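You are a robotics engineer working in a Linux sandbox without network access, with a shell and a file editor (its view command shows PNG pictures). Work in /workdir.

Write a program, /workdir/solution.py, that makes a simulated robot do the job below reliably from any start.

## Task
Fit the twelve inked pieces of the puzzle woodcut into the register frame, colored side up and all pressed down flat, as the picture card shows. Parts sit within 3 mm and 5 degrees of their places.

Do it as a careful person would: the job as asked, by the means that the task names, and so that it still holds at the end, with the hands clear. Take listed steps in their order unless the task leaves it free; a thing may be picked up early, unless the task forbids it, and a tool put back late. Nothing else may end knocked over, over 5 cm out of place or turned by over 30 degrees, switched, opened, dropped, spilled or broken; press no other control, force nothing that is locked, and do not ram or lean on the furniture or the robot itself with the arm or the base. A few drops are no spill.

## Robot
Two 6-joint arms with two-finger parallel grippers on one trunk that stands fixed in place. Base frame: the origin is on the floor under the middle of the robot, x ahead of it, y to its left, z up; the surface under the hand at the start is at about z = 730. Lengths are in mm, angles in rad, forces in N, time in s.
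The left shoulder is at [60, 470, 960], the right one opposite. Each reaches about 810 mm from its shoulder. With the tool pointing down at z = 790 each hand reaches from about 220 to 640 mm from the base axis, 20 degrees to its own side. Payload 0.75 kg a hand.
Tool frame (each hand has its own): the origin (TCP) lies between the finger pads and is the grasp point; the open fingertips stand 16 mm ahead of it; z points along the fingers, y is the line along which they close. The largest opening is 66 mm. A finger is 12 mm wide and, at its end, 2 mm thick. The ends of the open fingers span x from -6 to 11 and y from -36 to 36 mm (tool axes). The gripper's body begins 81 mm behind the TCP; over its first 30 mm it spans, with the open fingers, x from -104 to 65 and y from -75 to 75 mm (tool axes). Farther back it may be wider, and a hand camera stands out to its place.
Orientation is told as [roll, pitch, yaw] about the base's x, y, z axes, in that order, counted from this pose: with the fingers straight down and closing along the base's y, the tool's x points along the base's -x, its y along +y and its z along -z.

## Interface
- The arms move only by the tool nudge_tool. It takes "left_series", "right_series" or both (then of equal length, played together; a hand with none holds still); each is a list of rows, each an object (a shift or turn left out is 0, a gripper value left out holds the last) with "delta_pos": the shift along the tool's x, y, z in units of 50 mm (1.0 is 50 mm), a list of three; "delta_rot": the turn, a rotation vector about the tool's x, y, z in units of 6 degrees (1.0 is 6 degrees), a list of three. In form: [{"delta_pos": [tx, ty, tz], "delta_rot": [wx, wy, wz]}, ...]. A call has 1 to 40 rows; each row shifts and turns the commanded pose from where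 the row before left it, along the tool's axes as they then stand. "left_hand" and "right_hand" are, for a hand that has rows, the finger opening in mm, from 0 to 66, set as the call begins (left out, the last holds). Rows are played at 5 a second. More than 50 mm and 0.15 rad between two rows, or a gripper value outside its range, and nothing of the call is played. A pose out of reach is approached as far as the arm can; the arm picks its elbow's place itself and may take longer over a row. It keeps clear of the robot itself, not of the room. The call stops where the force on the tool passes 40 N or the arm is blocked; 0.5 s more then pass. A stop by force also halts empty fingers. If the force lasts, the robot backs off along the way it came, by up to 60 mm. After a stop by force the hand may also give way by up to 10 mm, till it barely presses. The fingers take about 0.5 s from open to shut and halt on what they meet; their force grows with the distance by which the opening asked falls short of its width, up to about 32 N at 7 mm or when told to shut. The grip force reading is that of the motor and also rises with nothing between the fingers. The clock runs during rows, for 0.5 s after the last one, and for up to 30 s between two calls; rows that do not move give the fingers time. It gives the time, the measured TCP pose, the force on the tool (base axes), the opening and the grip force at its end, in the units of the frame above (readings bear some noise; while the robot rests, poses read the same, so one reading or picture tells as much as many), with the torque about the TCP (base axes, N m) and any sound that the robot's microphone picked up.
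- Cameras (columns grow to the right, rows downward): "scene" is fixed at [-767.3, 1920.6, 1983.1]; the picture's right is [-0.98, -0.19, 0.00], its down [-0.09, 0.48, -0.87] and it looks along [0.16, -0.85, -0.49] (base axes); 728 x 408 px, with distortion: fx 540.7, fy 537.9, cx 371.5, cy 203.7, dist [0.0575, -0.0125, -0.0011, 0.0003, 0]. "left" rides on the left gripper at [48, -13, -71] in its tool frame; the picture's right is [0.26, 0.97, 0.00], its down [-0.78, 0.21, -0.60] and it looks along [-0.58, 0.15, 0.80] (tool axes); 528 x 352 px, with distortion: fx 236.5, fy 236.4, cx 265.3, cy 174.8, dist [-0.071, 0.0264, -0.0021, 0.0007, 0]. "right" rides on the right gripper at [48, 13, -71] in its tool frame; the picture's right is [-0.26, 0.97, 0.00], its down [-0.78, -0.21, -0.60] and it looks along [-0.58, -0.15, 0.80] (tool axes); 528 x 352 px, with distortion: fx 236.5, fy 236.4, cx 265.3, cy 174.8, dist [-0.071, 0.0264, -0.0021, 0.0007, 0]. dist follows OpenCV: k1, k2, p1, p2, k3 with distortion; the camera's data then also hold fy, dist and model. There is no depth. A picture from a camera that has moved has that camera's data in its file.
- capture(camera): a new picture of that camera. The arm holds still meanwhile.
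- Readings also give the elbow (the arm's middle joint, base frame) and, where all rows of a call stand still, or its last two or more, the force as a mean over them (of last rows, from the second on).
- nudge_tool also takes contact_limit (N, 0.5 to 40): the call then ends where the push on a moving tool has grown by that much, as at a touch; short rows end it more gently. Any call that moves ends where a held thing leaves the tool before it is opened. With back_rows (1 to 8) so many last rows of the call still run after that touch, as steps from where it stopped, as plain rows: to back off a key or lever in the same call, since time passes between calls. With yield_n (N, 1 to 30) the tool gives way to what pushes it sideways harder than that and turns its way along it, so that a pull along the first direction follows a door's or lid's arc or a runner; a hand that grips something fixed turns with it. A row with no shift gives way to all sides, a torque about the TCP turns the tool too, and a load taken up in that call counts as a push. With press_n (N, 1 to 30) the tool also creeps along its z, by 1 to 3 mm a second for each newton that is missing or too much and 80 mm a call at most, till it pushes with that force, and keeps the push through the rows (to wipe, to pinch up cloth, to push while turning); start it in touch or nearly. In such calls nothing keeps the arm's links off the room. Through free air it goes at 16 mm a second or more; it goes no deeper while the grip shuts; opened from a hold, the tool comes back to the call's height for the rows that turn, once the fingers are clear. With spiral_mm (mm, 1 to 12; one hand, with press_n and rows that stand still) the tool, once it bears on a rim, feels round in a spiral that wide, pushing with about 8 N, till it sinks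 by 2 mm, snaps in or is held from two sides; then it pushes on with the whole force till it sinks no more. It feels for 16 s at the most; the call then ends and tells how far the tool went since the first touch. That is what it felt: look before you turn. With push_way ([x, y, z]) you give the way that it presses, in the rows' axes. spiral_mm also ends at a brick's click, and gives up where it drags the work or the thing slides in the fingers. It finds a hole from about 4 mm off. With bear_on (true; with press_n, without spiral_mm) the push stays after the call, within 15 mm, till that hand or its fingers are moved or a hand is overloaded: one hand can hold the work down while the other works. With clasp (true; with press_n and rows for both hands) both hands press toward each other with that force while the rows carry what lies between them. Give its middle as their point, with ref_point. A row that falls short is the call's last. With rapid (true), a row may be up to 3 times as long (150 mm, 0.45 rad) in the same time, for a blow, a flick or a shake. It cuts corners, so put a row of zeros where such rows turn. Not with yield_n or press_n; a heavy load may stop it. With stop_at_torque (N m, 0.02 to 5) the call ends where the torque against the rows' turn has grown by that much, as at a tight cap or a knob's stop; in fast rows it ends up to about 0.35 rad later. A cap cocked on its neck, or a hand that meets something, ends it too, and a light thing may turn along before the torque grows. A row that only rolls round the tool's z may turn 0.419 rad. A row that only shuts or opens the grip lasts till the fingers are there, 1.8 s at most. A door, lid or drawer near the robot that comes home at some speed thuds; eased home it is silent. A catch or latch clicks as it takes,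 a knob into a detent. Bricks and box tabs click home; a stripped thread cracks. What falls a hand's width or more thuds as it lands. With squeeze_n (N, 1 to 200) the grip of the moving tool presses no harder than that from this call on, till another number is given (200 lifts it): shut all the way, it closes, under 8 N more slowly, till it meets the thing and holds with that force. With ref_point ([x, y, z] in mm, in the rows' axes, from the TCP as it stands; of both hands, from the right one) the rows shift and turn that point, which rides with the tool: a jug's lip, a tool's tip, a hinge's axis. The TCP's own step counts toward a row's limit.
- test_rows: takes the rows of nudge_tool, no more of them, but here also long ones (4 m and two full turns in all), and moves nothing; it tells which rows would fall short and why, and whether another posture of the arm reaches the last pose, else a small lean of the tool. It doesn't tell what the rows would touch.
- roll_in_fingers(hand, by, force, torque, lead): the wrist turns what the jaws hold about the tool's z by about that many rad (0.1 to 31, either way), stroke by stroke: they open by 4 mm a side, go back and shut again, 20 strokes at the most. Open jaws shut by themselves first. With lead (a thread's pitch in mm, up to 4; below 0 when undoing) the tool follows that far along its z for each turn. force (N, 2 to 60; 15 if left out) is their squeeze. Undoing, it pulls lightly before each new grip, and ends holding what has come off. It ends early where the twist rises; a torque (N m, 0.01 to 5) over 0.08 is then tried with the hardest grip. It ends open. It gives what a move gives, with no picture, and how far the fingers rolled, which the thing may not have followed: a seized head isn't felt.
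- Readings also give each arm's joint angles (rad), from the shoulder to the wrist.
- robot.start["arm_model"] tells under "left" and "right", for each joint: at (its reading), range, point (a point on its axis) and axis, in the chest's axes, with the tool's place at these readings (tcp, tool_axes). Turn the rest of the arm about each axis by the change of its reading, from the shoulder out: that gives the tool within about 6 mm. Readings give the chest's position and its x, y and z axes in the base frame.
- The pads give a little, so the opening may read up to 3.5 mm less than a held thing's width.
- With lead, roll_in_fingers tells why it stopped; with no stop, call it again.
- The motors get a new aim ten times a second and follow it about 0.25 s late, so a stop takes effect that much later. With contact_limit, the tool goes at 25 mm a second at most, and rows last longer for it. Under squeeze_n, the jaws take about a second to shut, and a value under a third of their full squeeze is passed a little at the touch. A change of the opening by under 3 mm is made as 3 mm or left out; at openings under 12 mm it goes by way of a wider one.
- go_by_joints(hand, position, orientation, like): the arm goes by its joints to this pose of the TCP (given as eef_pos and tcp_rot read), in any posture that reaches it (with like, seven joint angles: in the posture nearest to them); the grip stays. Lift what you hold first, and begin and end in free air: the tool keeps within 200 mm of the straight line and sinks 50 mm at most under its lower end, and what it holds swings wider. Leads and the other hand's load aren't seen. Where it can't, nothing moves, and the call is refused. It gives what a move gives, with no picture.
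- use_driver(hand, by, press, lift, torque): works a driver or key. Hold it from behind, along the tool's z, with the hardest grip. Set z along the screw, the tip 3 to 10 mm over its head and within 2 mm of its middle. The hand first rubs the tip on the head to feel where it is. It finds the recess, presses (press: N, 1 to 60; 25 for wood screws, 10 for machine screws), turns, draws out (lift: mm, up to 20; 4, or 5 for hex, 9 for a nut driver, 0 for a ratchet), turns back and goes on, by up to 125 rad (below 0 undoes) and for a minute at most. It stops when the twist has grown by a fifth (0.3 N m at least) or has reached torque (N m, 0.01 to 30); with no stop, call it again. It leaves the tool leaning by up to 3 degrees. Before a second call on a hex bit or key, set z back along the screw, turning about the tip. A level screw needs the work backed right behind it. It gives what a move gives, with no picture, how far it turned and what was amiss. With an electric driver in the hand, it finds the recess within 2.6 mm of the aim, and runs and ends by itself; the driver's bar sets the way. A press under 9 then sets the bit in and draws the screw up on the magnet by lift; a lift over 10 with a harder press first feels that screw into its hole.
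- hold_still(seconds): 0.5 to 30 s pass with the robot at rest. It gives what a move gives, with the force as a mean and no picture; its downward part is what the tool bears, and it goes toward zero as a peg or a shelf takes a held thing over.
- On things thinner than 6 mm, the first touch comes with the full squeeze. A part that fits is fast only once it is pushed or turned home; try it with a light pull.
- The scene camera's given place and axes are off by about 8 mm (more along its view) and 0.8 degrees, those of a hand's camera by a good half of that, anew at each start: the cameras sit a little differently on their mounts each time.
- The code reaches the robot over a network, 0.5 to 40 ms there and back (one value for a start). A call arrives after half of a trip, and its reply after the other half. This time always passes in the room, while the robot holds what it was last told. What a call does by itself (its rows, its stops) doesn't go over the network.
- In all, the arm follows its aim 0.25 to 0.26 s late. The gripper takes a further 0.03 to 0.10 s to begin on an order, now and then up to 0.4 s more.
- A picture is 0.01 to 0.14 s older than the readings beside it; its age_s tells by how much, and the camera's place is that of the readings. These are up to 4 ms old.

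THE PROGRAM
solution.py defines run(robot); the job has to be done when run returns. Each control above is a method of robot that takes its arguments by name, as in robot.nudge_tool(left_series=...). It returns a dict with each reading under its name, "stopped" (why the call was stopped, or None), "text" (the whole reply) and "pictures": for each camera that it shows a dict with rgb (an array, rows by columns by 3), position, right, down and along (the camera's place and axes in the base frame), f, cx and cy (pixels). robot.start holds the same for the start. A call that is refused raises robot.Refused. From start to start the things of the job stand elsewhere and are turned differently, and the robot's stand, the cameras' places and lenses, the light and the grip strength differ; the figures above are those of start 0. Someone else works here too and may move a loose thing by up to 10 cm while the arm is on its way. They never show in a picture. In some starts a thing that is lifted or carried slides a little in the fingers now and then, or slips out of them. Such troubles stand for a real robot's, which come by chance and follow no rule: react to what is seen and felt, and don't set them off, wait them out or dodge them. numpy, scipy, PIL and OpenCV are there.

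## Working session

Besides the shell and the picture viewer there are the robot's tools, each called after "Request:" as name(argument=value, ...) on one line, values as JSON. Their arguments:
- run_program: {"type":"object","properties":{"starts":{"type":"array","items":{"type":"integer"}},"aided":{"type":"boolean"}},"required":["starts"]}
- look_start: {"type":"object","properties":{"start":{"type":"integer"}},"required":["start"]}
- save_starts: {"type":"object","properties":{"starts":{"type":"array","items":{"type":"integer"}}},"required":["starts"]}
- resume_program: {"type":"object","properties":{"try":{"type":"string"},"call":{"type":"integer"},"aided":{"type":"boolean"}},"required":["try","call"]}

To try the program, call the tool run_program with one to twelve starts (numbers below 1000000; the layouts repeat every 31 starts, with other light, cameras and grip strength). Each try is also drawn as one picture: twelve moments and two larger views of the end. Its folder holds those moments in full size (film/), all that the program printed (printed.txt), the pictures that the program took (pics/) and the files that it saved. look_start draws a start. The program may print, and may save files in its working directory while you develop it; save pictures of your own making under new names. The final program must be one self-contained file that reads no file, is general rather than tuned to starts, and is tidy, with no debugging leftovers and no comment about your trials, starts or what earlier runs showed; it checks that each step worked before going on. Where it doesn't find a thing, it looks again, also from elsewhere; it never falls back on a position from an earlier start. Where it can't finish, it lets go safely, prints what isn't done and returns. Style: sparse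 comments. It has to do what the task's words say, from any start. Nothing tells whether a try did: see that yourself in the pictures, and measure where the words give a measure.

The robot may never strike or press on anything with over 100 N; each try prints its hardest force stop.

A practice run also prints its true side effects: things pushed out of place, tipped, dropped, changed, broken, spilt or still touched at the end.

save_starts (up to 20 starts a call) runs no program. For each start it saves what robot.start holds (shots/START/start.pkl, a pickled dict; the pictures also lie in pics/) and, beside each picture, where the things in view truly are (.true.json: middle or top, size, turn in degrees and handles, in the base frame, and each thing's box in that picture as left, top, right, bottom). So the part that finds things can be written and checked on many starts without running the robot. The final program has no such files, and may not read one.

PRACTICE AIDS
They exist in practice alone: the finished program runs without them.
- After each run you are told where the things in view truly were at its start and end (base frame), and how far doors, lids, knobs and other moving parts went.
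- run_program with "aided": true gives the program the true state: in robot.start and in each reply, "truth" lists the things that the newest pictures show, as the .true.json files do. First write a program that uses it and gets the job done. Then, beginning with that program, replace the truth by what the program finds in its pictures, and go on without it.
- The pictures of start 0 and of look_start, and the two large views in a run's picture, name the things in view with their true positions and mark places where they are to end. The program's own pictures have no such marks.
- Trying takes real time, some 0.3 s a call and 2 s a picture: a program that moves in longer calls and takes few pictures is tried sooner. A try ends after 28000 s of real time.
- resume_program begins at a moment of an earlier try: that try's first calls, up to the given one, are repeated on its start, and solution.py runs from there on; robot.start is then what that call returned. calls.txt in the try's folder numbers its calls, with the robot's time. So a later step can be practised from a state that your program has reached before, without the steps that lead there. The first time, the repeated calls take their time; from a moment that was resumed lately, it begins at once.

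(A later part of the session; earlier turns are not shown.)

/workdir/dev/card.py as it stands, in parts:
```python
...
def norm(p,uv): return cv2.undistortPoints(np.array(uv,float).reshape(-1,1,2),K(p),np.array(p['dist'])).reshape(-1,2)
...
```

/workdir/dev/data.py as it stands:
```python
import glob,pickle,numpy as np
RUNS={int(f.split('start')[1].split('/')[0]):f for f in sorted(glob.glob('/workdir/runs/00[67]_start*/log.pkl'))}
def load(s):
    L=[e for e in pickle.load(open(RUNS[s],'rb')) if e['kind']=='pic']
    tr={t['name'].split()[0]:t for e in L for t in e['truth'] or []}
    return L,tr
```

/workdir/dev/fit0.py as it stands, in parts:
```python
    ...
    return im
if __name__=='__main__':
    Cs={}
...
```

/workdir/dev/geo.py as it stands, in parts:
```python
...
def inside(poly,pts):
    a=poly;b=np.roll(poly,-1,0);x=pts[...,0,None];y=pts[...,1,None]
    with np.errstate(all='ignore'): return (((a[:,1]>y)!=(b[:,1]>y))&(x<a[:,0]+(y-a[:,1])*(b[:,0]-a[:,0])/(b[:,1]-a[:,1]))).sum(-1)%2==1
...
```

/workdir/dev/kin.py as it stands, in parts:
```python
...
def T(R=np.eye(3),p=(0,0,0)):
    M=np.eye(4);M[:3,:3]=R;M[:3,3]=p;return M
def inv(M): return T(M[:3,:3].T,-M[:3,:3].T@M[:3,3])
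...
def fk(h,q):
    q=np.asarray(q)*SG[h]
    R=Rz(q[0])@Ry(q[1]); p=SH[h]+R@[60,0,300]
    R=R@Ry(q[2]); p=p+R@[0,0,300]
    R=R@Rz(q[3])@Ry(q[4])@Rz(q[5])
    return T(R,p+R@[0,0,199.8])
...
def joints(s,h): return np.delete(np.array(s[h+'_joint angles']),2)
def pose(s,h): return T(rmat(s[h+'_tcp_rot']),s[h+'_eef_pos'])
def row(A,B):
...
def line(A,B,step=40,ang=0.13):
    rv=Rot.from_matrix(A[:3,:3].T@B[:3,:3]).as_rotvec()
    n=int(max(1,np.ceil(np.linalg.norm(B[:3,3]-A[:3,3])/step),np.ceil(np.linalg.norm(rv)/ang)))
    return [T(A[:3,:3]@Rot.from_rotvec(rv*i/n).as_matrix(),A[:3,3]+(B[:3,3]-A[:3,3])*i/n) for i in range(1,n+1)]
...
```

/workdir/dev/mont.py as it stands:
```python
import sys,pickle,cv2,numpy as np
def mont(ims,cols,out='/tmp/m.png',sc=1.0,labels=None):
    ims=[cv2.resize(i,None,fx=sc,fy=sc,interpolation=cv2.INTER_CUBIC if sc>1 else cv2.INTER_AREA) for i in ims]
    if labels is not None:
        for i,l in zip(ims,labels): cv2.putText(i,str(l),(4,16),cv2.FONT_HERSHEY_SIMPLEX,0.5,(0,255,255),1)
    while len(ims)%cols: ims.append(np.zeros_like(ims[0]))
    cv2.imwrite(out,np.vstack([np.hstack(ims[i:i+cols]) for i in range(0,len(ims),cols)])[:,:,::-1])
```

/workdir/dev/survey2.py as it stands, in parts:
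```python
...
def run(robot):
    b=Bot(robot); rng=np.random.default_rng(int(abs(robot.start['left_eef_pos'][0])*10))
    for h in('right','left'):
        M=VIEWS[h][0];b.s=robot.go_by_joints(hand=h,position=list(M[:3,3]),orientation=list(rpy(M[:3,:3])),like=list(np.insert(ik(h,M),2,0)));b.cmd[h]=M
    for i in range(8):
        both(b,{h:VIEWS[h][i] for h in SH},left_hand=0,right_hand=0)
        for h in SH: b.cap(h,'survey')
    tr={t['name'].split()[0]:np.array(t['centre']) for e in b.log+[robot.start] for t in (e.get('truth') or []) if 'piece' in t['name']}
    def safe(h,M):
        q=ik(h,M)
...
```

View /tmp/m.png

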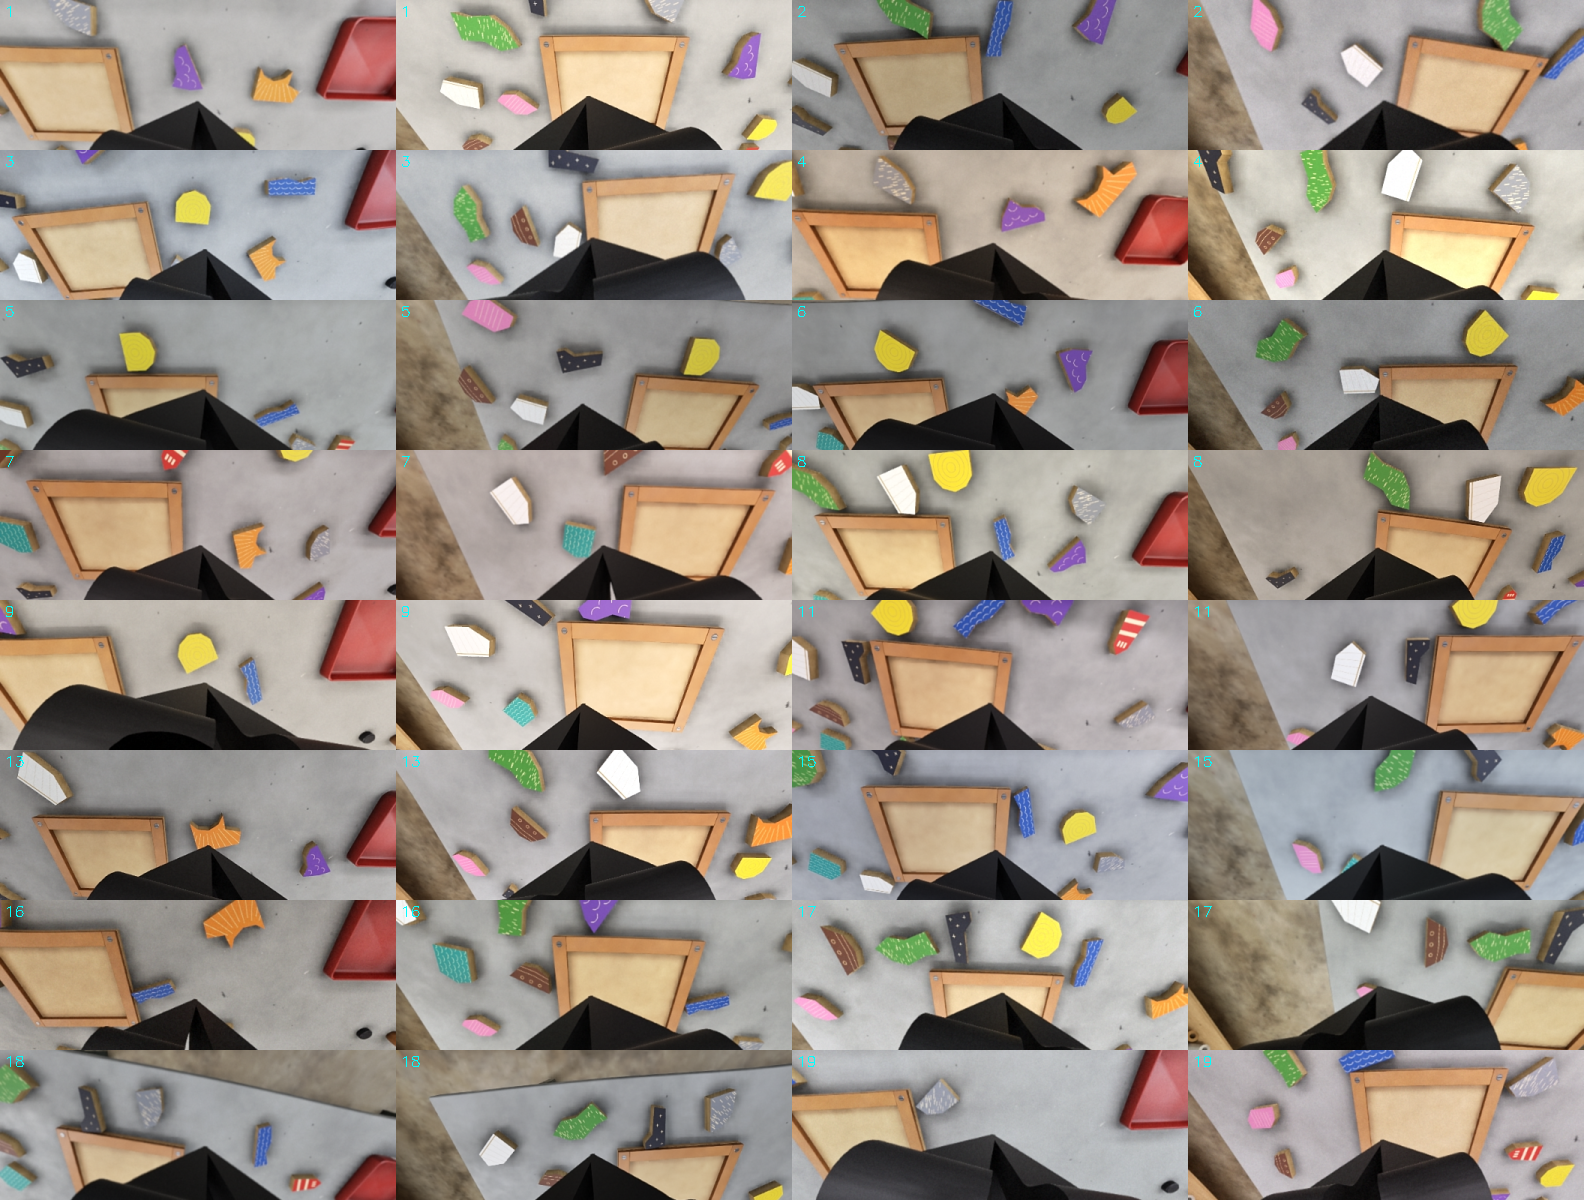

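```bash
mkdir -p /workdir/src; cd /workdir; cat > src/a_base.py <<'E'
"""Fits the twelve pieces of the puzzle woodcut into the register frame.

The hand cameras find the frame and the pieces by their edges, and the same
pictures calibrate the arms. Lengths are in mm, angles in rad.
"""
import cv2
import numpy as np
from scipy.ndimage import minimum_filter1d
from scipy.spatial.transform import Rotation

DEG = np.pi / 180


# ---------------------------------------------------------------- poses

def pose(rotation=np.eye(3), position=(0, 0, 0)):
    m = np.eye(4)
    m[:3, :3], m[:3, 3] = rotation, position
    return m


def shift(x=0, y=0, z=0):
    return pose(position=(x, y, z))


def turn(axis, angle):
    m = np.eye(4)
    i, j = (axis + 1) % 3, (axis + 2) % 3
    m[i, i] = m[j, j] = np.cos(angle)
    m[j, i] = np.sin(angle)
    m[i, j] = -m[j, i]
    return m


def flat(x, y, yaw, z=0):
    return shift(x, y, z) @ turn(2, yaw)


def inverse(m):
    return pose(m[:3, :3].T, -m[:3, :3].T @ m[:3, 3])


def apply(m, points):
    return points @ m[:3, :3].T + m[:3, 3]


def motion(v):
    return pose(cv2.Rodrigues(np.array(v[3:], float))[0], v[:3])


def twist(m):
    return np.r_[m[:3, 3], Rotation.from_matrix(m[:3, :3]).as_rotvec()]


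def adjoint(m):
    a = np.zeros((6, 6))
    a[:3, :3] = a[3:, 3:] = m[:3, :3]
    a[:3, 3:] = np.cross(m[:3, 3], m[:3, :3].T).T
    return a


def yaw_of(m):
    return np.arctan2(m[1, 0], m[0, 0])


def tilt_of(m):
    return np.arccos(np.clip(m[2, 2], -1, 1))


def wrap(angle):
    return (angle + np.pi) % (2 * np.pi) - np.pi


def spread(xy, z, tilt, yaw):
    return np.diag(np.square([xy, xy, z, tilt * DEG, tilt * DEG, yaw * DEG]))


# ---------------------------------------------------------------- outlines

def normals(outline):
    """Outward unit normals of a counter-clockwise outline's edges."""
    t = np.roll(outline, -1, 0) - outline
    return np.c_[t[:, 1], -t[:, 0]] / np.linalg.norm(t, axis=1)[:, None]


def grown(outline, by):
    n = normals(outline)
    m = np.roll(n, 1, 0)
    return outline + by * (n + m) / (1 + (n * m).sum(1))[:, None]


def distance(outline, points):
    """Signed distance of points from an outline, negative inside."""
    t = np.roll(outline, -1, 0) - outline
    d = points[..., None, :2] - outline
    s = np.clip((d * t).sum(-1) / (t * t).sum(-1), 0, 1)
    gap = np.sqrt(np.square(d - s[..., None] * t).sum(-1).min(-1))
    spans = (d[..., 1] < 0) != (d[..., 1] < t[:, 1])
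    left = (t[:, 0] * d[..., 1] - t[:, 1] * d[..., 0]) * t[:, 1] > 0
    return np.where((spans & left).sum(-1) % 2, -gap, gap)


def rim(outline, step):
    return np.concatenate([
        np.linspace(a, b, int(np.linalg.norm(b - a) / step) + 1, endpoint=False)
        for a, b in zip(outline, np.roll(outline, -1, 0))])


def grid(xs, ys):
    return np.stack(np.meshgrid(xs, ys), -1)


def lifted(points, z):
    return np.concatenate([points, np.full(points.shape[:-1] + (1,), float(z))], -1)


def rectangle(a, b):
    return np.array([[-a, -b], [a, -b], [a, b], [-a, b]], float)


# ---------------------------------------------------------------- the puzzle

TABLE = 730.0
THICK = 18.0
RAIL = 17.8
FLOOR = 6.0
INNER = rectangle(90.4, 67.9)
OUTER = rectangle(110.0, 87.5)

# The block as the picture card shows it: x to the right, y up, 180 x 135.
DRAWING = {
    'grey': [(0, 0), (56, 0), (52, 20), (32, 34), (0, 38)],
    'blue': [(56, 0), (130, 0), (124, 24), (102, 18), (80, 24), (52, 20)],
    'teal': [(130, 0), (180, 0), (180, 50), (138, 50), (124, 24)],
    'green': [(0, 38), (32, 34), (52, 20), (80, 24), (68, 50), (50, 66), (18, 66), (0, 72)],
    'brown': [(80, 24), (102, 18), (124, 24), (138, 50), (68, 50)],
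    'yellow': [(126, 50), (180, 50), (180, 80), (170, 93), (153, 99), (136, 93), (126, 80)],
    'white': [(84, 50), (126, 50), (126, 104), (102, 114), (84, 88)],
    'pink': [(50, 66), (68, 50), (84, 50), (84, 88), (68, 104), (46, 110)],
    'red': [(18, 66), (50, 66), (46, 110), (34, 122), (22, 110)],
    'black': [(0, 72), (18, 66), (22, 110), (34, 122), (34, 135), (0, 135)],
    'purple': [(34, 135), (34, 122), (46, 110), (68, 104), (84, 88), (102, 114), (108, 135)],
    'orange': [(108, 135), (102, 114), (126, 104), (126, 80), (136, 93), (153, 99), (170, 93),
               (180, 80), (180, 135)],
}
OUTLINE, HOME = {}, {}
for _name, _corners in DRAWING.items():
    _cut = grown(np.array(_corners, float), -0.4)
    _middle = (_cut.min(0) + _cut.max(0)) / 2
    OUTLINE[_name], HOME[_name] = _cut - _middle, _middle - (90, 67.5)
PIECES = list(DRAWING)


# ---------------------------------------------------------------- the arms

HANDS = ('left', 'right')
SIDE = {'left': 1, 'right': -1}
SHOULDER = {h: np.array([60.0, 470.0 * SIDE[h], 960.0]) for h in HANDS}
SIGNS = {'left': np.array([-1, 1, 1, -1, 1, -1]), 'right': np.ones(6)}
AXES = (2, 1, 1, 2, 1, 2)
LINKS = ((0, 0, 0), (60, 0, 300), (0, 0, 300), (0, 0, 0), (0, 0, 0), (0, 0, 199.8))
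LOWEST = np.array([-3.054, -1.815, 0.035, -3.054, -1.833, -3.054])
HIGHEST = np.array([3.054, 1.222, 3.107, 3.054, 2.199, 3.054])
DOWN = pose(np.diag([-1.0, 1.0, -1.0]))


def forward(hand, q, with_axes=False):
    m = pose(position=SHOULDER[hand])
    screws = []
    for axis, link, angle, sign in zip(AXES, LINKS, q, SIGNS[hand]):
        if with_axes:
            screws.append(sign * np.r_[np.cross(m[:3, 3], m[:3, axis]), m[:3, axis]])
        m = m @ turn(axis, sign * angle) @ shift(*link)
    return (m, np.array(screws).T) if with_axes else m


def backward(hand, m):
    """Joint angles for a tool pose (or a stack of them), elbow up; NaN out of reach."""
    w = m[..., :3, 3] - m[..., :3, 2] * LINKS[5][2] - SHOULDER[hand]
    upper, fore, crook = np.hypot(60, 300), 300, np.arctan2(60, 300)
    c = ((w * w).sum(-1) - upper ** 2 - fore ** 2) / (2 * upper * fore)
    bend = np.arccos(np.where(np.abs(c) <= 1, c, np.nan))
    q1 = np.arctan2(w[..., 1], w[..., 0])
    q2 = (np.arctan2(np.hypot(w[..., 0], w[..., 1]), w[..., 2]) - crook
          - np.arctan2(fore * np.sin(bend), upper + fore * np.cos(bend)))
    q3 = bend + crook
    c1, s1, c2, s2 = np.cos(q1), np.sin(q1), np.cos(q2 + q3), np.sin(q2 + q3)
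    forearm = np.stack([np.stack([c1 * c2, s1 * c2, -s2], -1),
                        np.stack([-s1, c1, 0 * c1], -1),
                        np.stack([c1 * s2, s1 * s2, c2], -1)], -2)
    r = forearm @ m[..., :3, :3]
    wrist = (np.arctan2(r[..., 1, 2], r[..., 0, 2]), np.arccos(np.clip(r[..., 2, 2], -1, 1)),
             np.arctan2(r[..., 2, 1], -r[..., 2, 0]))
    return np.stack((q1, q2, q3) + wrist, -1) * SIGNS[hand]
E
cat > src/c_model.py <<'E'


# ---------------------------------------------------------------- what is known

BODIES = ['frame'] + PIECES
ARM_SPREAD = np.r_[[1.5 * DEG] * 6, [3] * 3, [0.3 * DEG] * 3, [4] * 3, [0.7 * DEG] * 3]
WOBBLE = spread(0.35, 0.35, 0.1, 0.1)


class Model:
    """Kalman filter over the arms' errors and the poses of frame and pieces.

    An arm has joint offsets, a shoulder offset, a camera mount error and a small
    wobble that changes with posture. A body's origin is the middle of its foot.
    """

    def __init__(self):
        self.arm = {h: 24 * i for i, h in enumerate(HANDS)}
        self.slot = {n: slice(48 + 6 * i, 54 + 6 * i) for i, n in enumerate(BODIES)}
        self.x = np.zeros(48 + 6 * len(BODIES))
        self.cov = np.zeros((len(self.x),) * 2)
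        for i in self.arm.values():
            self.cov[i:i + 18, i:i + 18] = np.diag(ARM_SPREAD ** 2)
            self.cov[i + 18:i + 24, i + 18:i + 24] = WOBBLE
        self.q, self.mount, self.base, self.holder = {}, {}, {}, {}

    def follow(self, hand, q):
        if hand in self.q:
            moved = np.abs(q - self.q[hand]).max()
            keep = np.exp(-moved / 0.5) * (0.85 if moved > 0 else 1)
            w = slice(self.arm[hand] + 18, self.arm[hand] + 24)
            self.x[w] *= keep
            self.cov[w] *= keep
            self.cov[:, w] *= keep
            self.cov[w, w] += (1 - keep ** 2) * WOBBLE
        self.q[hand] = q

    def _errors(self, hand):
        x = self.x[self.arm[hand]:self.arm[hand] + 24]
        shoulder = pose(position=SHOULDER[hand])
        return x[:6], shoulder @ motion(x[6:12]) @ inverse(shoulder), motion(x[12:18]), motion(x[18:])

    def tool(self, hand, q=None):
        offsets, shoulder, _, wobble = self._errors(hand)
        return shoulder @ forward(hand, (self.q[hand] if q is None else q) + offsets) @ wobble

    def joints_for(self, hand, tool):
        offsets, shoulder, _, wobble = self._errors(hand)
        return backward(hand, inverse(shoulder) @ tool @ inverse(wobble)) - offsets

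    def lens(self, hand):
        return self.mount[hand] @ self._errors(hand)[2]

    def camera(self, hand):
        return self.tool(hand) @ self.lens(hand)

    def where(self, name):
        local = self.base[name] @ motion(self.x[self.slot[name]])
        return self.tool(self.holder[name]) @ local if name in self.holder else local

    def _tool_rate(self, hand):
        """World twist of the tool per unit of each state."""
        i = self.arm[hand]
        rate = np.zeros((6, len(self.x)))
        rate[:, i:i + 6] = forward(hand, self.q[hand] + self.x[i:i + 6], True)[1]
        rate[:, i + 6:i + 12] = adjoint(pose(position=SHOULDER[hand]))
        rate[:, i + 18:i + 24] = adjoint(self.tool(hand))
        return rate

    def sight(self, hand, name):
        """A body's (or the tool's) pose in the camera, and its own-axes rate per state."""
        i, camera = self.arm[hand], self.camera(hand)
        body = self.tool(hand) if name == 'tool' else self.where(name)
        rate = np.zeros((6, len(self.x)))
        rate[:, i + 12:i + 18] = -adjoint(camera)
        if name != 'tool' and self.holder.get(name) != hand:
            rate -= self._tool_rate(hand)
        rate = adjoint(inverse(body)) @ rate
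        if name != 'tool':
            rate[:, self.slot[name]] = np.eye(6)
        return inverse(camera) @ body, rate

    def put(self, name, world, cov):
        s = self.slot[name]
        self.holder.pop(name, None)
        self.base[name] = world
        self.x[s] = self.cov[s] = self.cov[:, s] = 0
        self.cov[s, s] = cov

    def forget(self, name):
        self.put(name, None, 0)
        del self.base[name]

    def loosen(self, name, cov):
        self.cov[self.slot[name], self.slot[name]] += cov

    def hand_over(self, name, hand):
        """From now on the piece moves with that hand (None: with the table)."""
        s, world = self.slot[name], self.where(name)
        carrier = hand or self.holder[name]
        change = np.eye(len(self.x))
        change[s] += (-1 if hand else 1) * adjoint(inverse(world)) @ self._tool_rate(carrier)
        self.cov = change @ self.cov @ change.T
        self.x[s] = 0
        self.base[name] = inverse(self.tool(hand)) @ world if hand else world
        if hand:
            self.holder[name] = hand
        else:
            del self.holder[name]

    def learn(self, shot, sightings):
        """Iterated update from measured edges, given as {name: edges}."""
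        start = self.x.copy()
        for _ in range(3):
            weight, pull = np.zeros_like(self.cov), np.zeros_like(self.x)
            for name, edges in sightings.items():
                seen, rate = self.sight(shot.hand, name)
                h, g = edges.equations(shot, seen)
                weight += rate.T @ h @ rate
                pull += rate.T @ g
            cov = np.linalg.solve(np.eye(len(start)) + self.cov @ weight, self.cov)
            self.x = start + cov @ (pull + weight @ (self.x - start))
        self.cov = (cov + cov.T) / 2
E
python3 - <<'E'
import sys; sys.path.insert(0,'/workdir/dev')
exec(open('/workdir/src/a_base.py').read())
import kin
q=np.array([.3,.5,1.2,.2,1.1,-2.])
for h in HANDS: print(np.abs(forward(h,q)-kin.fk(h,q)).max(),np.abs(backward(h,forward(h,q))-q).max())
print(distance(OUTLINE['orange'],np.array([[0,20.],[0,-20],[100,0]])))
E
```

```text
0.0 4.440892098500626e-16
0.0 4.440892098500626e-16
[-6.71197561  6.89835447 61.4411943 ]
```

```bash
cd /workdir; cat > src/b_edges.py <<'E'


# ---------------------------------------------------------------- pictures and edges

class Shot:
    """One picture of a hand camera; `free` is 1 where the fingers hide nothing."""

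    def __init__(self, picture, hand, opening):
        self.hand, self.opening = hand, opening
        self.rgb = picture['rgb'].astype(np.float32)
        self.focal = np.array([picture['f'], picture['fy']])
        self.centre = np.array([picture['cx'], picture['cy']])
        self.dist = picture['dist']
        self.free = np.ones(self.rgb.shape[:2], np.float32)

    def project(self, points):
        xy = points[..., :2] / np.maximum(points[..., 2:], 1)
        x, y = xy[..., 0], xy[..., 1]
        k1, k2, p1, p2 = self.dist[:4]
        r = np.minimum(x * x + y * y, 2.5)
        bent = xy * (1 + k1 * r + k2 * r * r)[..., None]
        bent += np.stack([2 * p1 * x * y + p2 * (r + 2 * x * x),
                          p1 * (r + 2 * y * y) + 2 * p2 * x * y], -1).clip(-0.05, 0.05)
        return np.where(points[..., 2:] > 5, bent * self.focal + self.centre, -1000)

    def sample(self, image, pixels):
        count = pixels[..., 0].size
        packed = np.pad(pixels.reshape(-1, 2), ((0, 256 - count % 256), (0, 0)))
        values = cv2.remap(image, packed.reshape(-1, 256, 2).astype(np.float32), None, cv2.INTER_LINEAR)
        return values.reshape((-1,) + image.shape[2:])[:count].reshape(pixels.shape[:-1] + image.shape[2:])

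    def colour(self, seen, points, free):
        """Median colour at the visible ones of a body's points, or None."""
        pixels = self.project(apply(seen, points))
        pixels = pixels[self.sample(free, pixels) > 0.99]
        return np.median(self.sample(self.rgb, pixels), 0) if len(pixels) > 7 else None


def segments(outline, z):
    corners = lifted(outline, z)
    return np.stack([corners, np.roll(corners, -1, 0)], 1)


def face_points(outline, z, step):
    points = grid(np.arange(-120, 120, step), np.arange(-120, 120, step)).reshape(-1, 2)
    return lifted(points[distance(outline, points) < -2.5], z)


LINES = {n: segments(OUTLINE[n], THICK) for n in PIECES}
LINES['frame'] = np.r_[segments(OUTER, RAIL), segments(INNER[::-1], RAIL)]
FACE = {n: face_points(OUTLINE[n], THICK, 3) for n in PIECES}
FACE['frame'] = lifted(np.r_[rim(grown(INNER, 7), 5), rim(grown(INNER, 13), 5)], RAIL)


class Edges:
    """Where a body's edges lie in a picture, searched `reach` pixels around a guess."""

    def __init__(self, shot, seen, lines, ink, reach, free):
        runs = []
        for a, b in lines:
            length = np.linalg.norm(b - a)
            step = max(2.5, 6 * np.linalg.norm(apply(seen, (a + b) / 2)) / shot.focal[0])
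            count = max(1, round(length / step))
            share = (0.7 + (np.arange(5 * count) + 0.5) / (5 * count) * (length - 1.4)) / length
            runs.append((a + share[:, None] * (b - a)).reshape(count, 5, 3))
        runs = np.concatenate(runs)
        pixels = shot.project(apply(seen, runs))
        along = pixels[:, -1] - pixels[:, 0]
        length = np.linalg.norm(along, axis=1) + 1e-9
        out = np.c_[-along[:, 1], along[:, 0]] / length[:, None]
        steps = np.arange(-reach - 3, reach + 3.01, 0.5)
        probes = pixels[:, :, None] + steps[:, None] * out[:, None, None]
        profile = np.median(shot.sample(shot.rgb, probes), 1)
        clear = minimum_filter1d(shot.sample(free, probes).min(1), 9, axis=1)[:, 5:-5] > 0.99
        steps = steps[5:-5]

        scale = 0.16 * ink.max() + 12
        inner = np.linalg.norm(profile[:, 1:-9] - ink, axis=2) / scale
        outer = np.linalg.norm(profile[:, 9:-1] - ink, axis=2) / scale
        slope = np.linalg.norm(profile[:, 7:-3] - profile[:, 3:-7], axis=2)
        merit = (np.minimum(slope, 50) * np.exp(-inner ** 2 - 0.5 * (steps / reach) ** 2)
                 * (outer > inner + 0.15) * clear)
        merit = merit[:, 1:-1] * (slope[:, 1:-1] >= np.maximum(slope[:, :-2], slope[:, 2:]))
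        i, j = np.arange(len(runs)), merit.argmax(1) + 1
        before, peak, after = slope[i, j - 1], slope[i, j], slope[i, j + 1]
        offset = steps[j] + 0.25 * (before - after) / np.minimum(before - 2 * peak + after, -1e-6)

        visible = clear[:, len(steps) // 2] & (length > 1)
        found = visible & (merit.max(1) > 5)
        self.total, self.visible = len(runs), visible.sum()
        self.points, self.out = runs[found, 2], out[found]
        self.pixels = (pixels[:, 2] + offset[:, None] * out)[found]
        self.weight = np.minimum(1, length[found] / 5) * np.minimum(1, merit.max(1)[found] / 20)

    def misfit(self, shot, seen):
        return ((self.pixels - shot.project(apply(seen, self.points))) * self.out).sum(1)

    def support(self, shot, seen):
        """Share of the visible outline that has an edge right on it."""
        return np.exp(-0.5 * (self.misfit(shot, seen) / 0.7) ** 2).sum() / max(self.visible, 1)

    def equations(self, shot, seen, slack=0.5):
        """Robust normal equations for a step in the body's own axes; blur may bias all edges alike."""
        misfit = self.misfit(shot, seen)
        push = np.stack([misfit - self.misfit(shot, seen @ shift(*d)) for d in 0.01 * np.eye(3)], 1) / 0.01
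        rows = np.c_[push, np.cross(self.points, push), np.ones(len(push))]
        weight = self.weight / (1 + (misfit / slack) ** 2) / 0.45 ** 2
        h, g = rows.T @ (rows * weight[:, None]), rows.T @ (weight * misfit)
        bias = h[:6, 6] / (h[6, 6] + 1 / 0.25 ** 2)
        return h[:6, :6] - np.outer(bias, h[6, :6]), g[:6] - bias * g[6]


def fit(shot, name, guess, cov, free, expected=None, reaches=(4, 3, 2, 2)):
    """Lays a body's outline on its edges. Gives its pose in the camera and the edges, or None."""
    seen = guess
    expected = guess if expected is None else expected
    for reach in reaches:
        ink = shot.colour(seen, FACE[name], free)
        if ink is None:
            return None
        edges = Edges(shot, seen, LINES[name], ink, reach, free)
        if len(edges.points) < 6:
            return None
        for slack in (reach / 2, reach / 4, reach / 4):
            h, g = edges.equations(shot, seen, slack)
            back = twist(inverse(seen) @ expected)
            seen = seen @ motion(back + np.linalg.solve(np.eye(6) + cov @ h, cov @ (g - h @ back)))
    return seen, edges
E
cat > dev/boot.py <<'E'
import sys; sys.path.insert(0,'/workdir/dev')
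for f in ('a_base','b_edges','c_model'): exec(open(f'/workdir/src/{f}.py').read())
from data import *
from mont import mont
np.set_printoptions(precision=2,suppress=True,linewidth=170)
def rd(s,h): return pose(Rotation.from_euler('xyz',s[h+'_tcp_rot']).as_matrix(),s[h+'_eef_pos'])@DOWN
def campose(p):
    u,_,v=np.linalg.svd(np.c_[p['right'],p['down'],p['along']]);return pose(u@v,p['position'])
def darkmask(rgb):
    m=(cv2.medianBlur(rgb,5).max(2)<np.percentile(rgb[:110].max(2),60)*.55).astype(np.uint8);m[:70]=0
    m=cv2.morphologyEx(m,cv2.MORPH_OPEN,np.ones((5,5)));m[-3:]=1
    n,l=cv2.connectedComponents(m);return 1-cv2.dilate((l==l[-1,0]).astype(np.uint8),np.ones((5,5))).astype(np.float32)
HUE=dict(blue=223,teal=177,green=105,yellow=54,pink=325,purple=272)
def drawl(im,shot,seen,lines,col=(0,255,0),sc=1):
    for a,b in lines:
        Q=apply(seen,np.linspace(a,b,8))
        if Q[:,2].min()>8: cv2.polylines(im,[np.int32(((shot.project(Q).clip(-2e3,2e3)+.5)*sc-.5)*16)],False,col,1,cv2.LINE_AA,4)
class Pts:
    def __init__(s,P,U): s.P=P;s.U=U
    def equations(s,shot,seen):
        f=lambda M:shot.project(apply(M,s.P)).ravel()
        J=np.stack([(f(seen@motion(d))-f(seen))/1e-4 for d in 1e-4*np.eye(6)],1);r=s.U.ravel()-f(seen)
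        return J.T@J/4,J.T@r/4
def calib(st):
    L,tr=load(st);m=Model();shots=[]
    for n in PIECES: m.put(n,flat(*tr[n]['centre'][:2],tr[n]['yaw']*DEG,TABLE),spread(.3,.01,.01,.3))
    for e in L:
        h=e['h'];sh=Shot(e['pic'],h,e['s'][h+'_grip_width']);sh.free=darkmask(e['pic']['rgb']);sh.q=backward(h,rd(e['s'],h));shots.append(sh)
        m.mount[h]=inverse(rd(e['s'],h))@campose(e['pic'])
        m.follow(h,sh.q)
        hsv=cv2.cvtColor(cv2.medianBlur(e['pic']['rgb'],5).astype(np.float32)/255,cv2.COLOR_RGB2HSV);S={}
        for n,hu in HUE.items():
            k=((np.abs((hsv[...,0]-hu+180)%360-180)<(8 if n=='yellow' else 22))&(hsv[...,1]>.3)&(hsv[...,2]>.3)).astype(np.uint8)
            seen=m.sight(h,n)[0];u=sh.project(apply(seen,lifted(grown(OUTLINE[n],4),18)))
            if sh.sample(sh.free,u).min()<1: continue
            A=cv2.contourArea(np.float32(sh.project(apply(seen,lifted(OUTLINE[n],18)))));c=FACE[n].mean(0);u=sh.project(apply(seen,c))
            N,l,stt,ce=cv2.connectedComponentsWithStats(k)
            for i in range(1,N):
                if .7<stt[i,4]/A<1.3 and np.linalg.norm(ce[i]-u)<35 and A>200: S[n]=Pts(c[None],ce[i])
        if e['tag']=='survey': m.learn(sh,S)
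    m2=Model();m2.mount=m.mount
    for it in range(2):
        x=m.x[:48].copy();cov=m.cov[:48,:48].copy();m=Model();m.mount=m2.mount;m.x[:48]=x;m.cov[:48,:48]=m.cov[:48,:48]*(.03 if it==0 else .3)+cov
        for n in PIECES: m.put(n,flat(*tr[n]['centre'][:2],tr[n]['yaw']*DEG,TABLE),spread(.3,.01,.01,.3))
        for sh in shots:
            m.follow(sh.hand,sh.q);S={}
            for n in PIECES:
                seen,rate=m.sight(sh.hand,n)
                if seen[2,3]>480: continue
                r=fit(sh,n,seen,rate@m.cov@rate.T*2,sh.free,reaches=(6,4,3,2))
                if r and r[1].support(sh,r[0])>.65 and r[1].visible>.6*r[1].total: S[n]=r[1]
            m.learn(sh,S);sh.S=S;sh.C=m.camera(sh.hand)
    return L,tr,m,shots
if __name__=='__main__':
    out={}
    for st in sorted(RUNS):
        L,tr,m,shots=calib(st)
        r=np.concatenate([e.misfit(sh,inverse(sh.C)@m.where(n)) for sh in shots for n,e in sh.S.items()])
        print(st,sum(len(s.S) for s in shots),np.median(np.abs(r)).round(2),np.median(r).round(2),*[(m.x[i:i+6]/DEG).round(1) for i in(0,24)],*[m.x[i+12:i+15].round(1) for i in(0,24)])
        out[st]=dict(C=[s.C for s in shots],S=[{n:vars(e) for n,e in s.S.items()} for s in shots],W={n:m.where(n) for n in PIECES},x=m.x,cov=m.cov,lens={h:m.lens(h) for h in HANDS},mount=m.mount)
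    pickle.dump(out,open('/workdir/dev/boot.pkl','wb'))
E
time python3 dev/boot.py
```

```text
1 101 0.17 0.11 [-0.8  0.5 -0.3  2.4  1.1  0.3] [-0.9 -0.1  0.5  2.7 -1.  -1.3] [ 2.8 -0.7 -6.8] [ 3.2 -1.8  4.1]
2 87 0.18 0.12 [ 0.   0.1  0.1 -0.  -0.7 -1.1] [ 0.2  0.1 -0.6 -0.8 -0.  -5.5] [-2.6  1.5 -3.1] [ 0.5 -1.9  3.4]
3 86 0.19 0.09 [-0.4  0.  -0.   1.4  2.5 -3.9] [-0.5  0.2 -0.3  1.9  1.2  2.4] [ -0.9  -0.8 -10.6] [1.6 3.2 1.5]
4 95 0.17 0.09 [ 0.5  0.2  0.2 -1.6  0.4  3.6] [ 0.7  0.1  0.  -2.3  3.5 -1.1] [-0.3  3.7 -5.6] [ 1.1 -2.9  0.6]
5 93 0.17 0.08 [-0.9 -0.3 -0.3  3.   1.4 -1.2] [-0.4 -0.1  0.4  1.3 -1.  -3.6] [0.9 1.7 5.4] [ 6.1 -3.7 -3.2]
6 80 0.14 0.06 [-0.9 -0.   0.4  3.2  2.9 -2.6] [-0.   0.2 -0.2  0.1  0.6  1.4] [1.1 0.9 2.2] [ 4.4  0.7 -3.6]
7 97 0.19 0.1 [ 0.4 -0.1  0.3 -1.6 -0.7  2.5] [-0.6 -0.1  0.3  2.   0.8 -1.4] [ 0.8  1.5 -4.4] [-3.7 -1.4  2.3]
8 102 0.13 0.06 [ 0.1  0.1 -0.3  0.  -1.   2. ] [ 0.6  0.2  0.1 -2.3  0.5 -3.8] [ 2.2 -3.   1.1] [ 4.5 -0.8 -3.3]
9 73 0.15 0.1 [ 0.  -0.2  0.3 -0.1  1.8 -0.2] [ 1.1  0.1  0.1 -4.2  1.7  1. ] [-0.4  6.3  7.2] [ 6.2 -5.4  5.6]
11 112 0.16 0.07 [-1.6  0.2 -0.2  5.2  1.   2. ] [-0.8 -0.1 -0.2  2.8  1.5 -0.2] [ 2.9 -3.8 -4.7] [ 7.5 -1.9  3.9]
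13 94 0.13 0.08 [-0.2 -0.3 -0.4  0.8 -1.4  0.6] [ 0.1  0.7  0.1 -0.4  0.6  1.8] [-2.6 -0.   1.9] [ 3.3  2.3 -1.2]
15 88 0.14 0.08 [ 0.4 -0.1 -0.1 -1.1 -1.   2.5] [-0.7 -0.2  0.2  2.3  0.7 -2.4] [-0.8 -0.9 -5.4] [ 2.5 -0.1  5.5]
16 83 0.16 0.1 [ 1.   0.3 -0.2 -2.8 -2.   2. ] [-0.6  0.   0.2  2.   1.2 -1.9] [ 4.3 -0.2 -8.1] [ 2.4 -2.2  7.1]
17 87 0.17 0.12 [ 0.1 -0.1 -0.  -0.3  0.6  2.3] [ 0.7  0.2 -0.2 -2.3  1.9 -1.2] [-4.4  2.2 -2.1] [ 4.9  9.3 -0.9]
18 91 0.17 0.06 [-0.6  0.5  0.2  2.  -2.   7.6] [-0.9  0.1 -0.6  3.1  1.6  2.2] [-2.2 -1.2  4.2] [ 2.3 -5.4  2.8]
19 87 0.17 0.08 [-0.3 -0.1 -0.1  1.   0.7 -2.2] [ 1.   0.2  0.4 -3.7  1.2  3.4] [1.7 6.7 3.6] [ 3.3  5.  -6.6]
real	1m49.638s
user	3m20.395s
sys	0m0.758s
```

```bash
cd /workdir; cat > dev/finger.py <<'E'
from boot import *
from scipy.optimize import least_squares
B=pickle.load(open('/workdir/dev/boot.pkl','rb'))
cams=[]
for st in sorted(RUNS):
    L,tr=load(st)
    for k,h in enumerate(HANDS):
        sh=[Shot(e['pic'],h,e['s'][h+'_grip_width']) for e in L[8:] if e['h']==h]
        for s in sh: s.rgb=s.rgb.astype(np.uint8)
        i=24*k+12;cams.append(dict(st=st,h=h,shots=sh,lens0=B[st]['lens'][h],lens=B[st]['lens'][h].copy(),cov=B[st]['cov'][i:i+6,i:i+6]+spread(.5,.5,.15,.15),mount=B[st]['mount'][h]))
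def lines(p,w):
    xa,xb,t,zt,ax,ay,cx,cy,y0,y1=p
    l=[[(ax,ay,-12),(xb,t,zt)]]
    if w>36: l+=[[(xb,y0,zt),(xa,y1,zt)],[(xa,y1,zt),(cx,cy,-20)]]
    l=np.array(l,float)+[0,w/2,0]
    return np.r_[l,(l*[1,-1,1])[:,::-1]]
p=np.array([-4,6,1.5,16,12,12,-9,0,0,0.])
def getpts(sh,seen,l,reach):
    out=[]
    sh2=Shot.__new__(Shot);sh2.__dict__=dict(vars(sh));sh2.rgb=sh.rgb.astype(np.float32)
    for k,seg in enumerate(l):
        e=Edges(sh2,seen,[seg],np.array([35,33,33.]),reach,sh.free)
        br=sh2.sample(sh2.rgb,e.pixels+3*e.out).max(1)>90
        t=np.linalg.norm(e.points-seg[0],axis=1)/np.linalg.norm(seg[1]-seg[0])
        out.append(np.c_[np.full(len(t),k),t,e.pixels,e.out][br])
    return np.concatenate(out)
def resid(c,p,lens):
    r=[];seen=inverse(lens)
    for sh,o in zip(c['shots'],c['obs']):
        l=lines(p,sh.opening)[o[:,0].astype(int)];P=l[:,0]+o[:,1:2]*(l[:,1]-l[:,0])
        r.append(((o[:,2:4]-sh.project(apply(seen,P)))*o[:,4:6]).sum(1))
    return np.concatenate(r)
for reach in (14,10,6,4,3,2,2):
    for c in cams: c['obs']=[getpts(sh,inverse(c['lens']),lines(p,sh.opening),reach) for sh in c['shots']]
    for it in range(3):
        N=len(p)+6*len(cams);H=np.zeros((N,N));g=np.zeros(N);R=[]
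        for k,c in enumerate(cams):
            r=resid(c,p,c['lens']);R.append(r)
            J=np.stack([(r-resid(c,p+d,c['lens']))/1e-4 for d in 1e-4*np.eye(len(p))]+[(r-resid(c,p,c['lens']@motion(d)))/1e-5 for d in 1e-5*np.eye(6)],1)
            w=1/(1+(r/(reach/5))**2)/(reach/2)**2;ix=np.r_[np.arange(len(p)),len(p)+6*k+np.arange(6)]
            H[np.ix_(ix,ix)]+=J.T@(J*w[:,None]);g[ix]+=J.T@(w*r)
            ix=ix[-6:];I=np.linalg.inv(c['cov']);H[np.ix_(ix,ix)]+=I;g[ix]+=I@twist(inverse(c['lens'])@c['lens0'])
        d=np.linalg.solve(H+np.diag(np.r_[[.3]*len(p),np.zeros(N-len(p))]),g);p=p+d[:len(p)]
        for k,c in enumerate(cams): c['lens']=c['lens']@motion(d[len(p)+6*k:][:6])
    R=np.concatenate(R);print(reach,len(R),np.median(np.abs(R)).round(3),p)
D=np.array([twist(inverse(c['lens0'])@c['lens']) for c in cams]);D[:,3:]/=DEG;print('vs kin',D.mean(0),D.std(0))
for h in HANDS:
    D=np.array([twist(inverse(c['mount'])@c['lens']) for c in cams if c['h']==h]);D[:,3:]/=DEG;print(h,'vs nominal',D.mean(0),D.std(0),np.abs(D).max(0))
pickle.dump(dict(p=p,lens={(c['st'],c['h']):c['lens'] for c in cams}),open('/workdir/dev/finger.pkl','wb'))
ims=[]
for c in cams[4:6]:
    for sh in (c['shots'][4],c['shots'][7],c['shots'][9]):
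        im=cv2.resize((255*(sh.rgb/255.)**.55).astype(np.uint8),None,fx=2,fy=2);drawl(im,sh,inverse(c['lens']),lines(p,sh.opening),sc=2);ims.append(im[160:520,200:880])
mont(ims,2)
E
cd dev; time python3 finger.py
```

```text
14 12114 0.271 [ -1.42   8.72   1.14  14.79  14.25  12.59 -12.5    2.65  -0.37  -0.1 ]
10 12395 0.234 [ -0.95   8.91   0.49  14.88  14.43  12.18 -13.15   2.99  -0.22  -0.33]
6 12565 0.202 [ -0.92   8.98   0.45  14.79  14.47  12.06 -13.07   2.96  -0.24  -0.35]
4 12607 0.174 [ -0.99   8.98   0.36  14.91  14.49  12.02 -13.12   2.98  -0.21  -0.31]
3 12605 0.154 [ -1.08   8.95   0.29  15.08  14.49  12.03 -13.23   3.03  -0.15  -0.26]
2 12541 0.132 [ -1.22   8.89   0.22  15.36  14.49  12.07 -13.41   3.11  -0.06  -0.17]
2 12557 0.127 [ -1.24   8.88   0.2   15.39  14.49  12.08 -13.43   3.12  -0.05  -0.16]
vs kin [ 0.09  0.03  0.05  0.01 -0.15  0.24] [0.49 0.2  0.29 0.02 0.35 0.49]
left vs nominal [ 0.22  0.88 -1.53  0.04  0.12 -0.16] [2.3  2.67 4.98 0.29 0.22 0.27] [ 4.94  6.43 10.08  0.54  0.49  0.68]
right vs nominal [ 3.25 -0.39  1.17 -0.04 -0.06  0.22] [2.51 3.6  3.74 0.32 0.34 0.21] [7.26 9.2  7.1  0.86 0.64 0.58]
real	0m20.928s
user	0m20.288s
sys	0m0.584s
```

View /tmp/m.png

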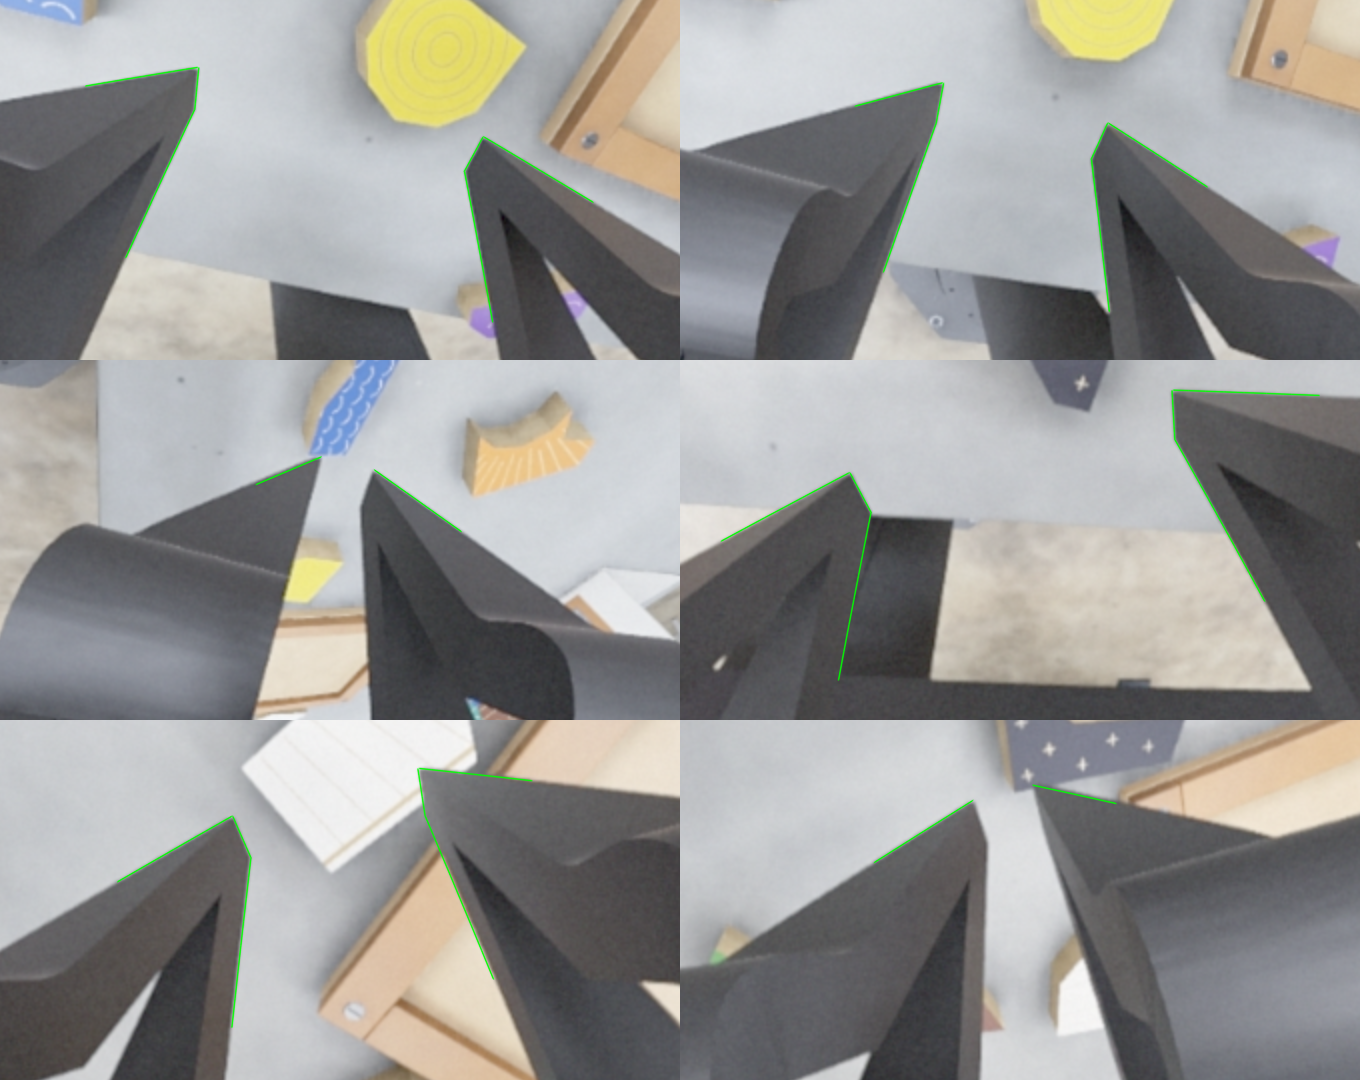

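```bash
cd /workdir/dev; sed -i 's/for reach in (14,10,6,4,3,2,2):/for reach in (14,10,6,4,3,2,2,2,2,2,2,2):/' finger.py; python3 finger.py | tail -5; cat > hull.py <<'E'
from boot import *
F=pickle.load(open('finger.pkl','rb'))
xs,ys,zs=np.arange(-50,50,1.5),np.arange(-3,60,1.5),np.arange(-75,20,1.5)
V=np.stack(np.meshgrid(xs,ys,zs,indexing='ij'),-1).reshape(-1,3);bad=np.zeros(len(V));seen=np.zeros(len(V))
D=[]
for st in sorted(RUNS)[::2]:
    L,tr=load(st)
    for e in L[14:]:
        h=e['h'];sh=Shot(e['pic'],h,e['s'][h+'_grip_width']);rgb=e['pic']['rgb']
        br=(cv2.medianBlur(rgb,3).max(2)>np.percentile(rgb[:110].max(2),60)*.72).astype(np.float32)
        D.append((sh.opening,F['lens'][st,h],{k:v for k,v in e['pic'].items() if k!='rgb'},br[::2,::2]>.5,cv2.medianBlur(rgb,3).max(2)[::2,::2]<np.percentile(rgb[:110].max(2),60)*.5))
        for s in(1,-1):
            u=sh.project(apply(inverse(F['lens'][st,h]),(V+[0,sh.opening/2,0])*[1,s,1]));bad+=sh.sample(br,u)>.99;seen+=sh.sample(sh.free,u)>.99
pickle.dump(D,open('/tmp/sil.pkl','wb'))
K=((bad<=2)&(seen>20)).reshape(len(xs),len(ys),len(zs))
ims=[]
for z in (12,6,0,-9,-18,-24,-30,-36,-42,-48,-54,-60):
    k=np.argmin(abs(zs-z));im=np.repeat(K[:,:,k].T[...,None].astype(np.uint8)*200,3,2);im=cv2.resize(im,None,fx=4.5,fy=4.5,interpolation=0)
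    for x in range(-40,50,10): cv2.line(im,((x+50)*3+2,0),((x+50)*3+2,200),(255,0,0) if x==0 else (70,70,70))
    for y in range(0,60,10): cv2.line(im,(0,(y+3)*3+2),(400,(y+3)*3+2),(255,0,0) if y==0 else (70,70,70))
    ims.append(im)
mont(ims,4,labels=(12,6,0,-9,-18,-24,-30,-36,-42,-48,-54,-60))
E
python3 hull.py
```

```text
2 12547 0.125 [ -1.24   8.88   0.2   15.4   14.49  12.08 -13.44   3.12  -0.05  -0.16]
2 12553 0.126 [ -1.24   8.88   0.2   15.4   14.49  12.08 -13.44   3.12  -0.05  -0.16]
vs kin [ 0.09  0.03  0.05  0.01 -0.15  0.24] [0.49 0.2  0.3  0.02 0.36 0.49]
left vs nominal [ 0.21  0.87 -1.53  0.04  0.13 -0.16] [2.3  2.67 4.98 0.29 0.22 0.27] [ 4.94  6.43 10.08  0.55  0.5   0.68]
right vs nominal [ 3.26 -0.39  1.17 -0.03 -0.06  0.22] [2.52 3.6  3.73 0.32 0.34 0.21] [7.26 9.2  7.1  0.86 0.64 0.6 ]
```

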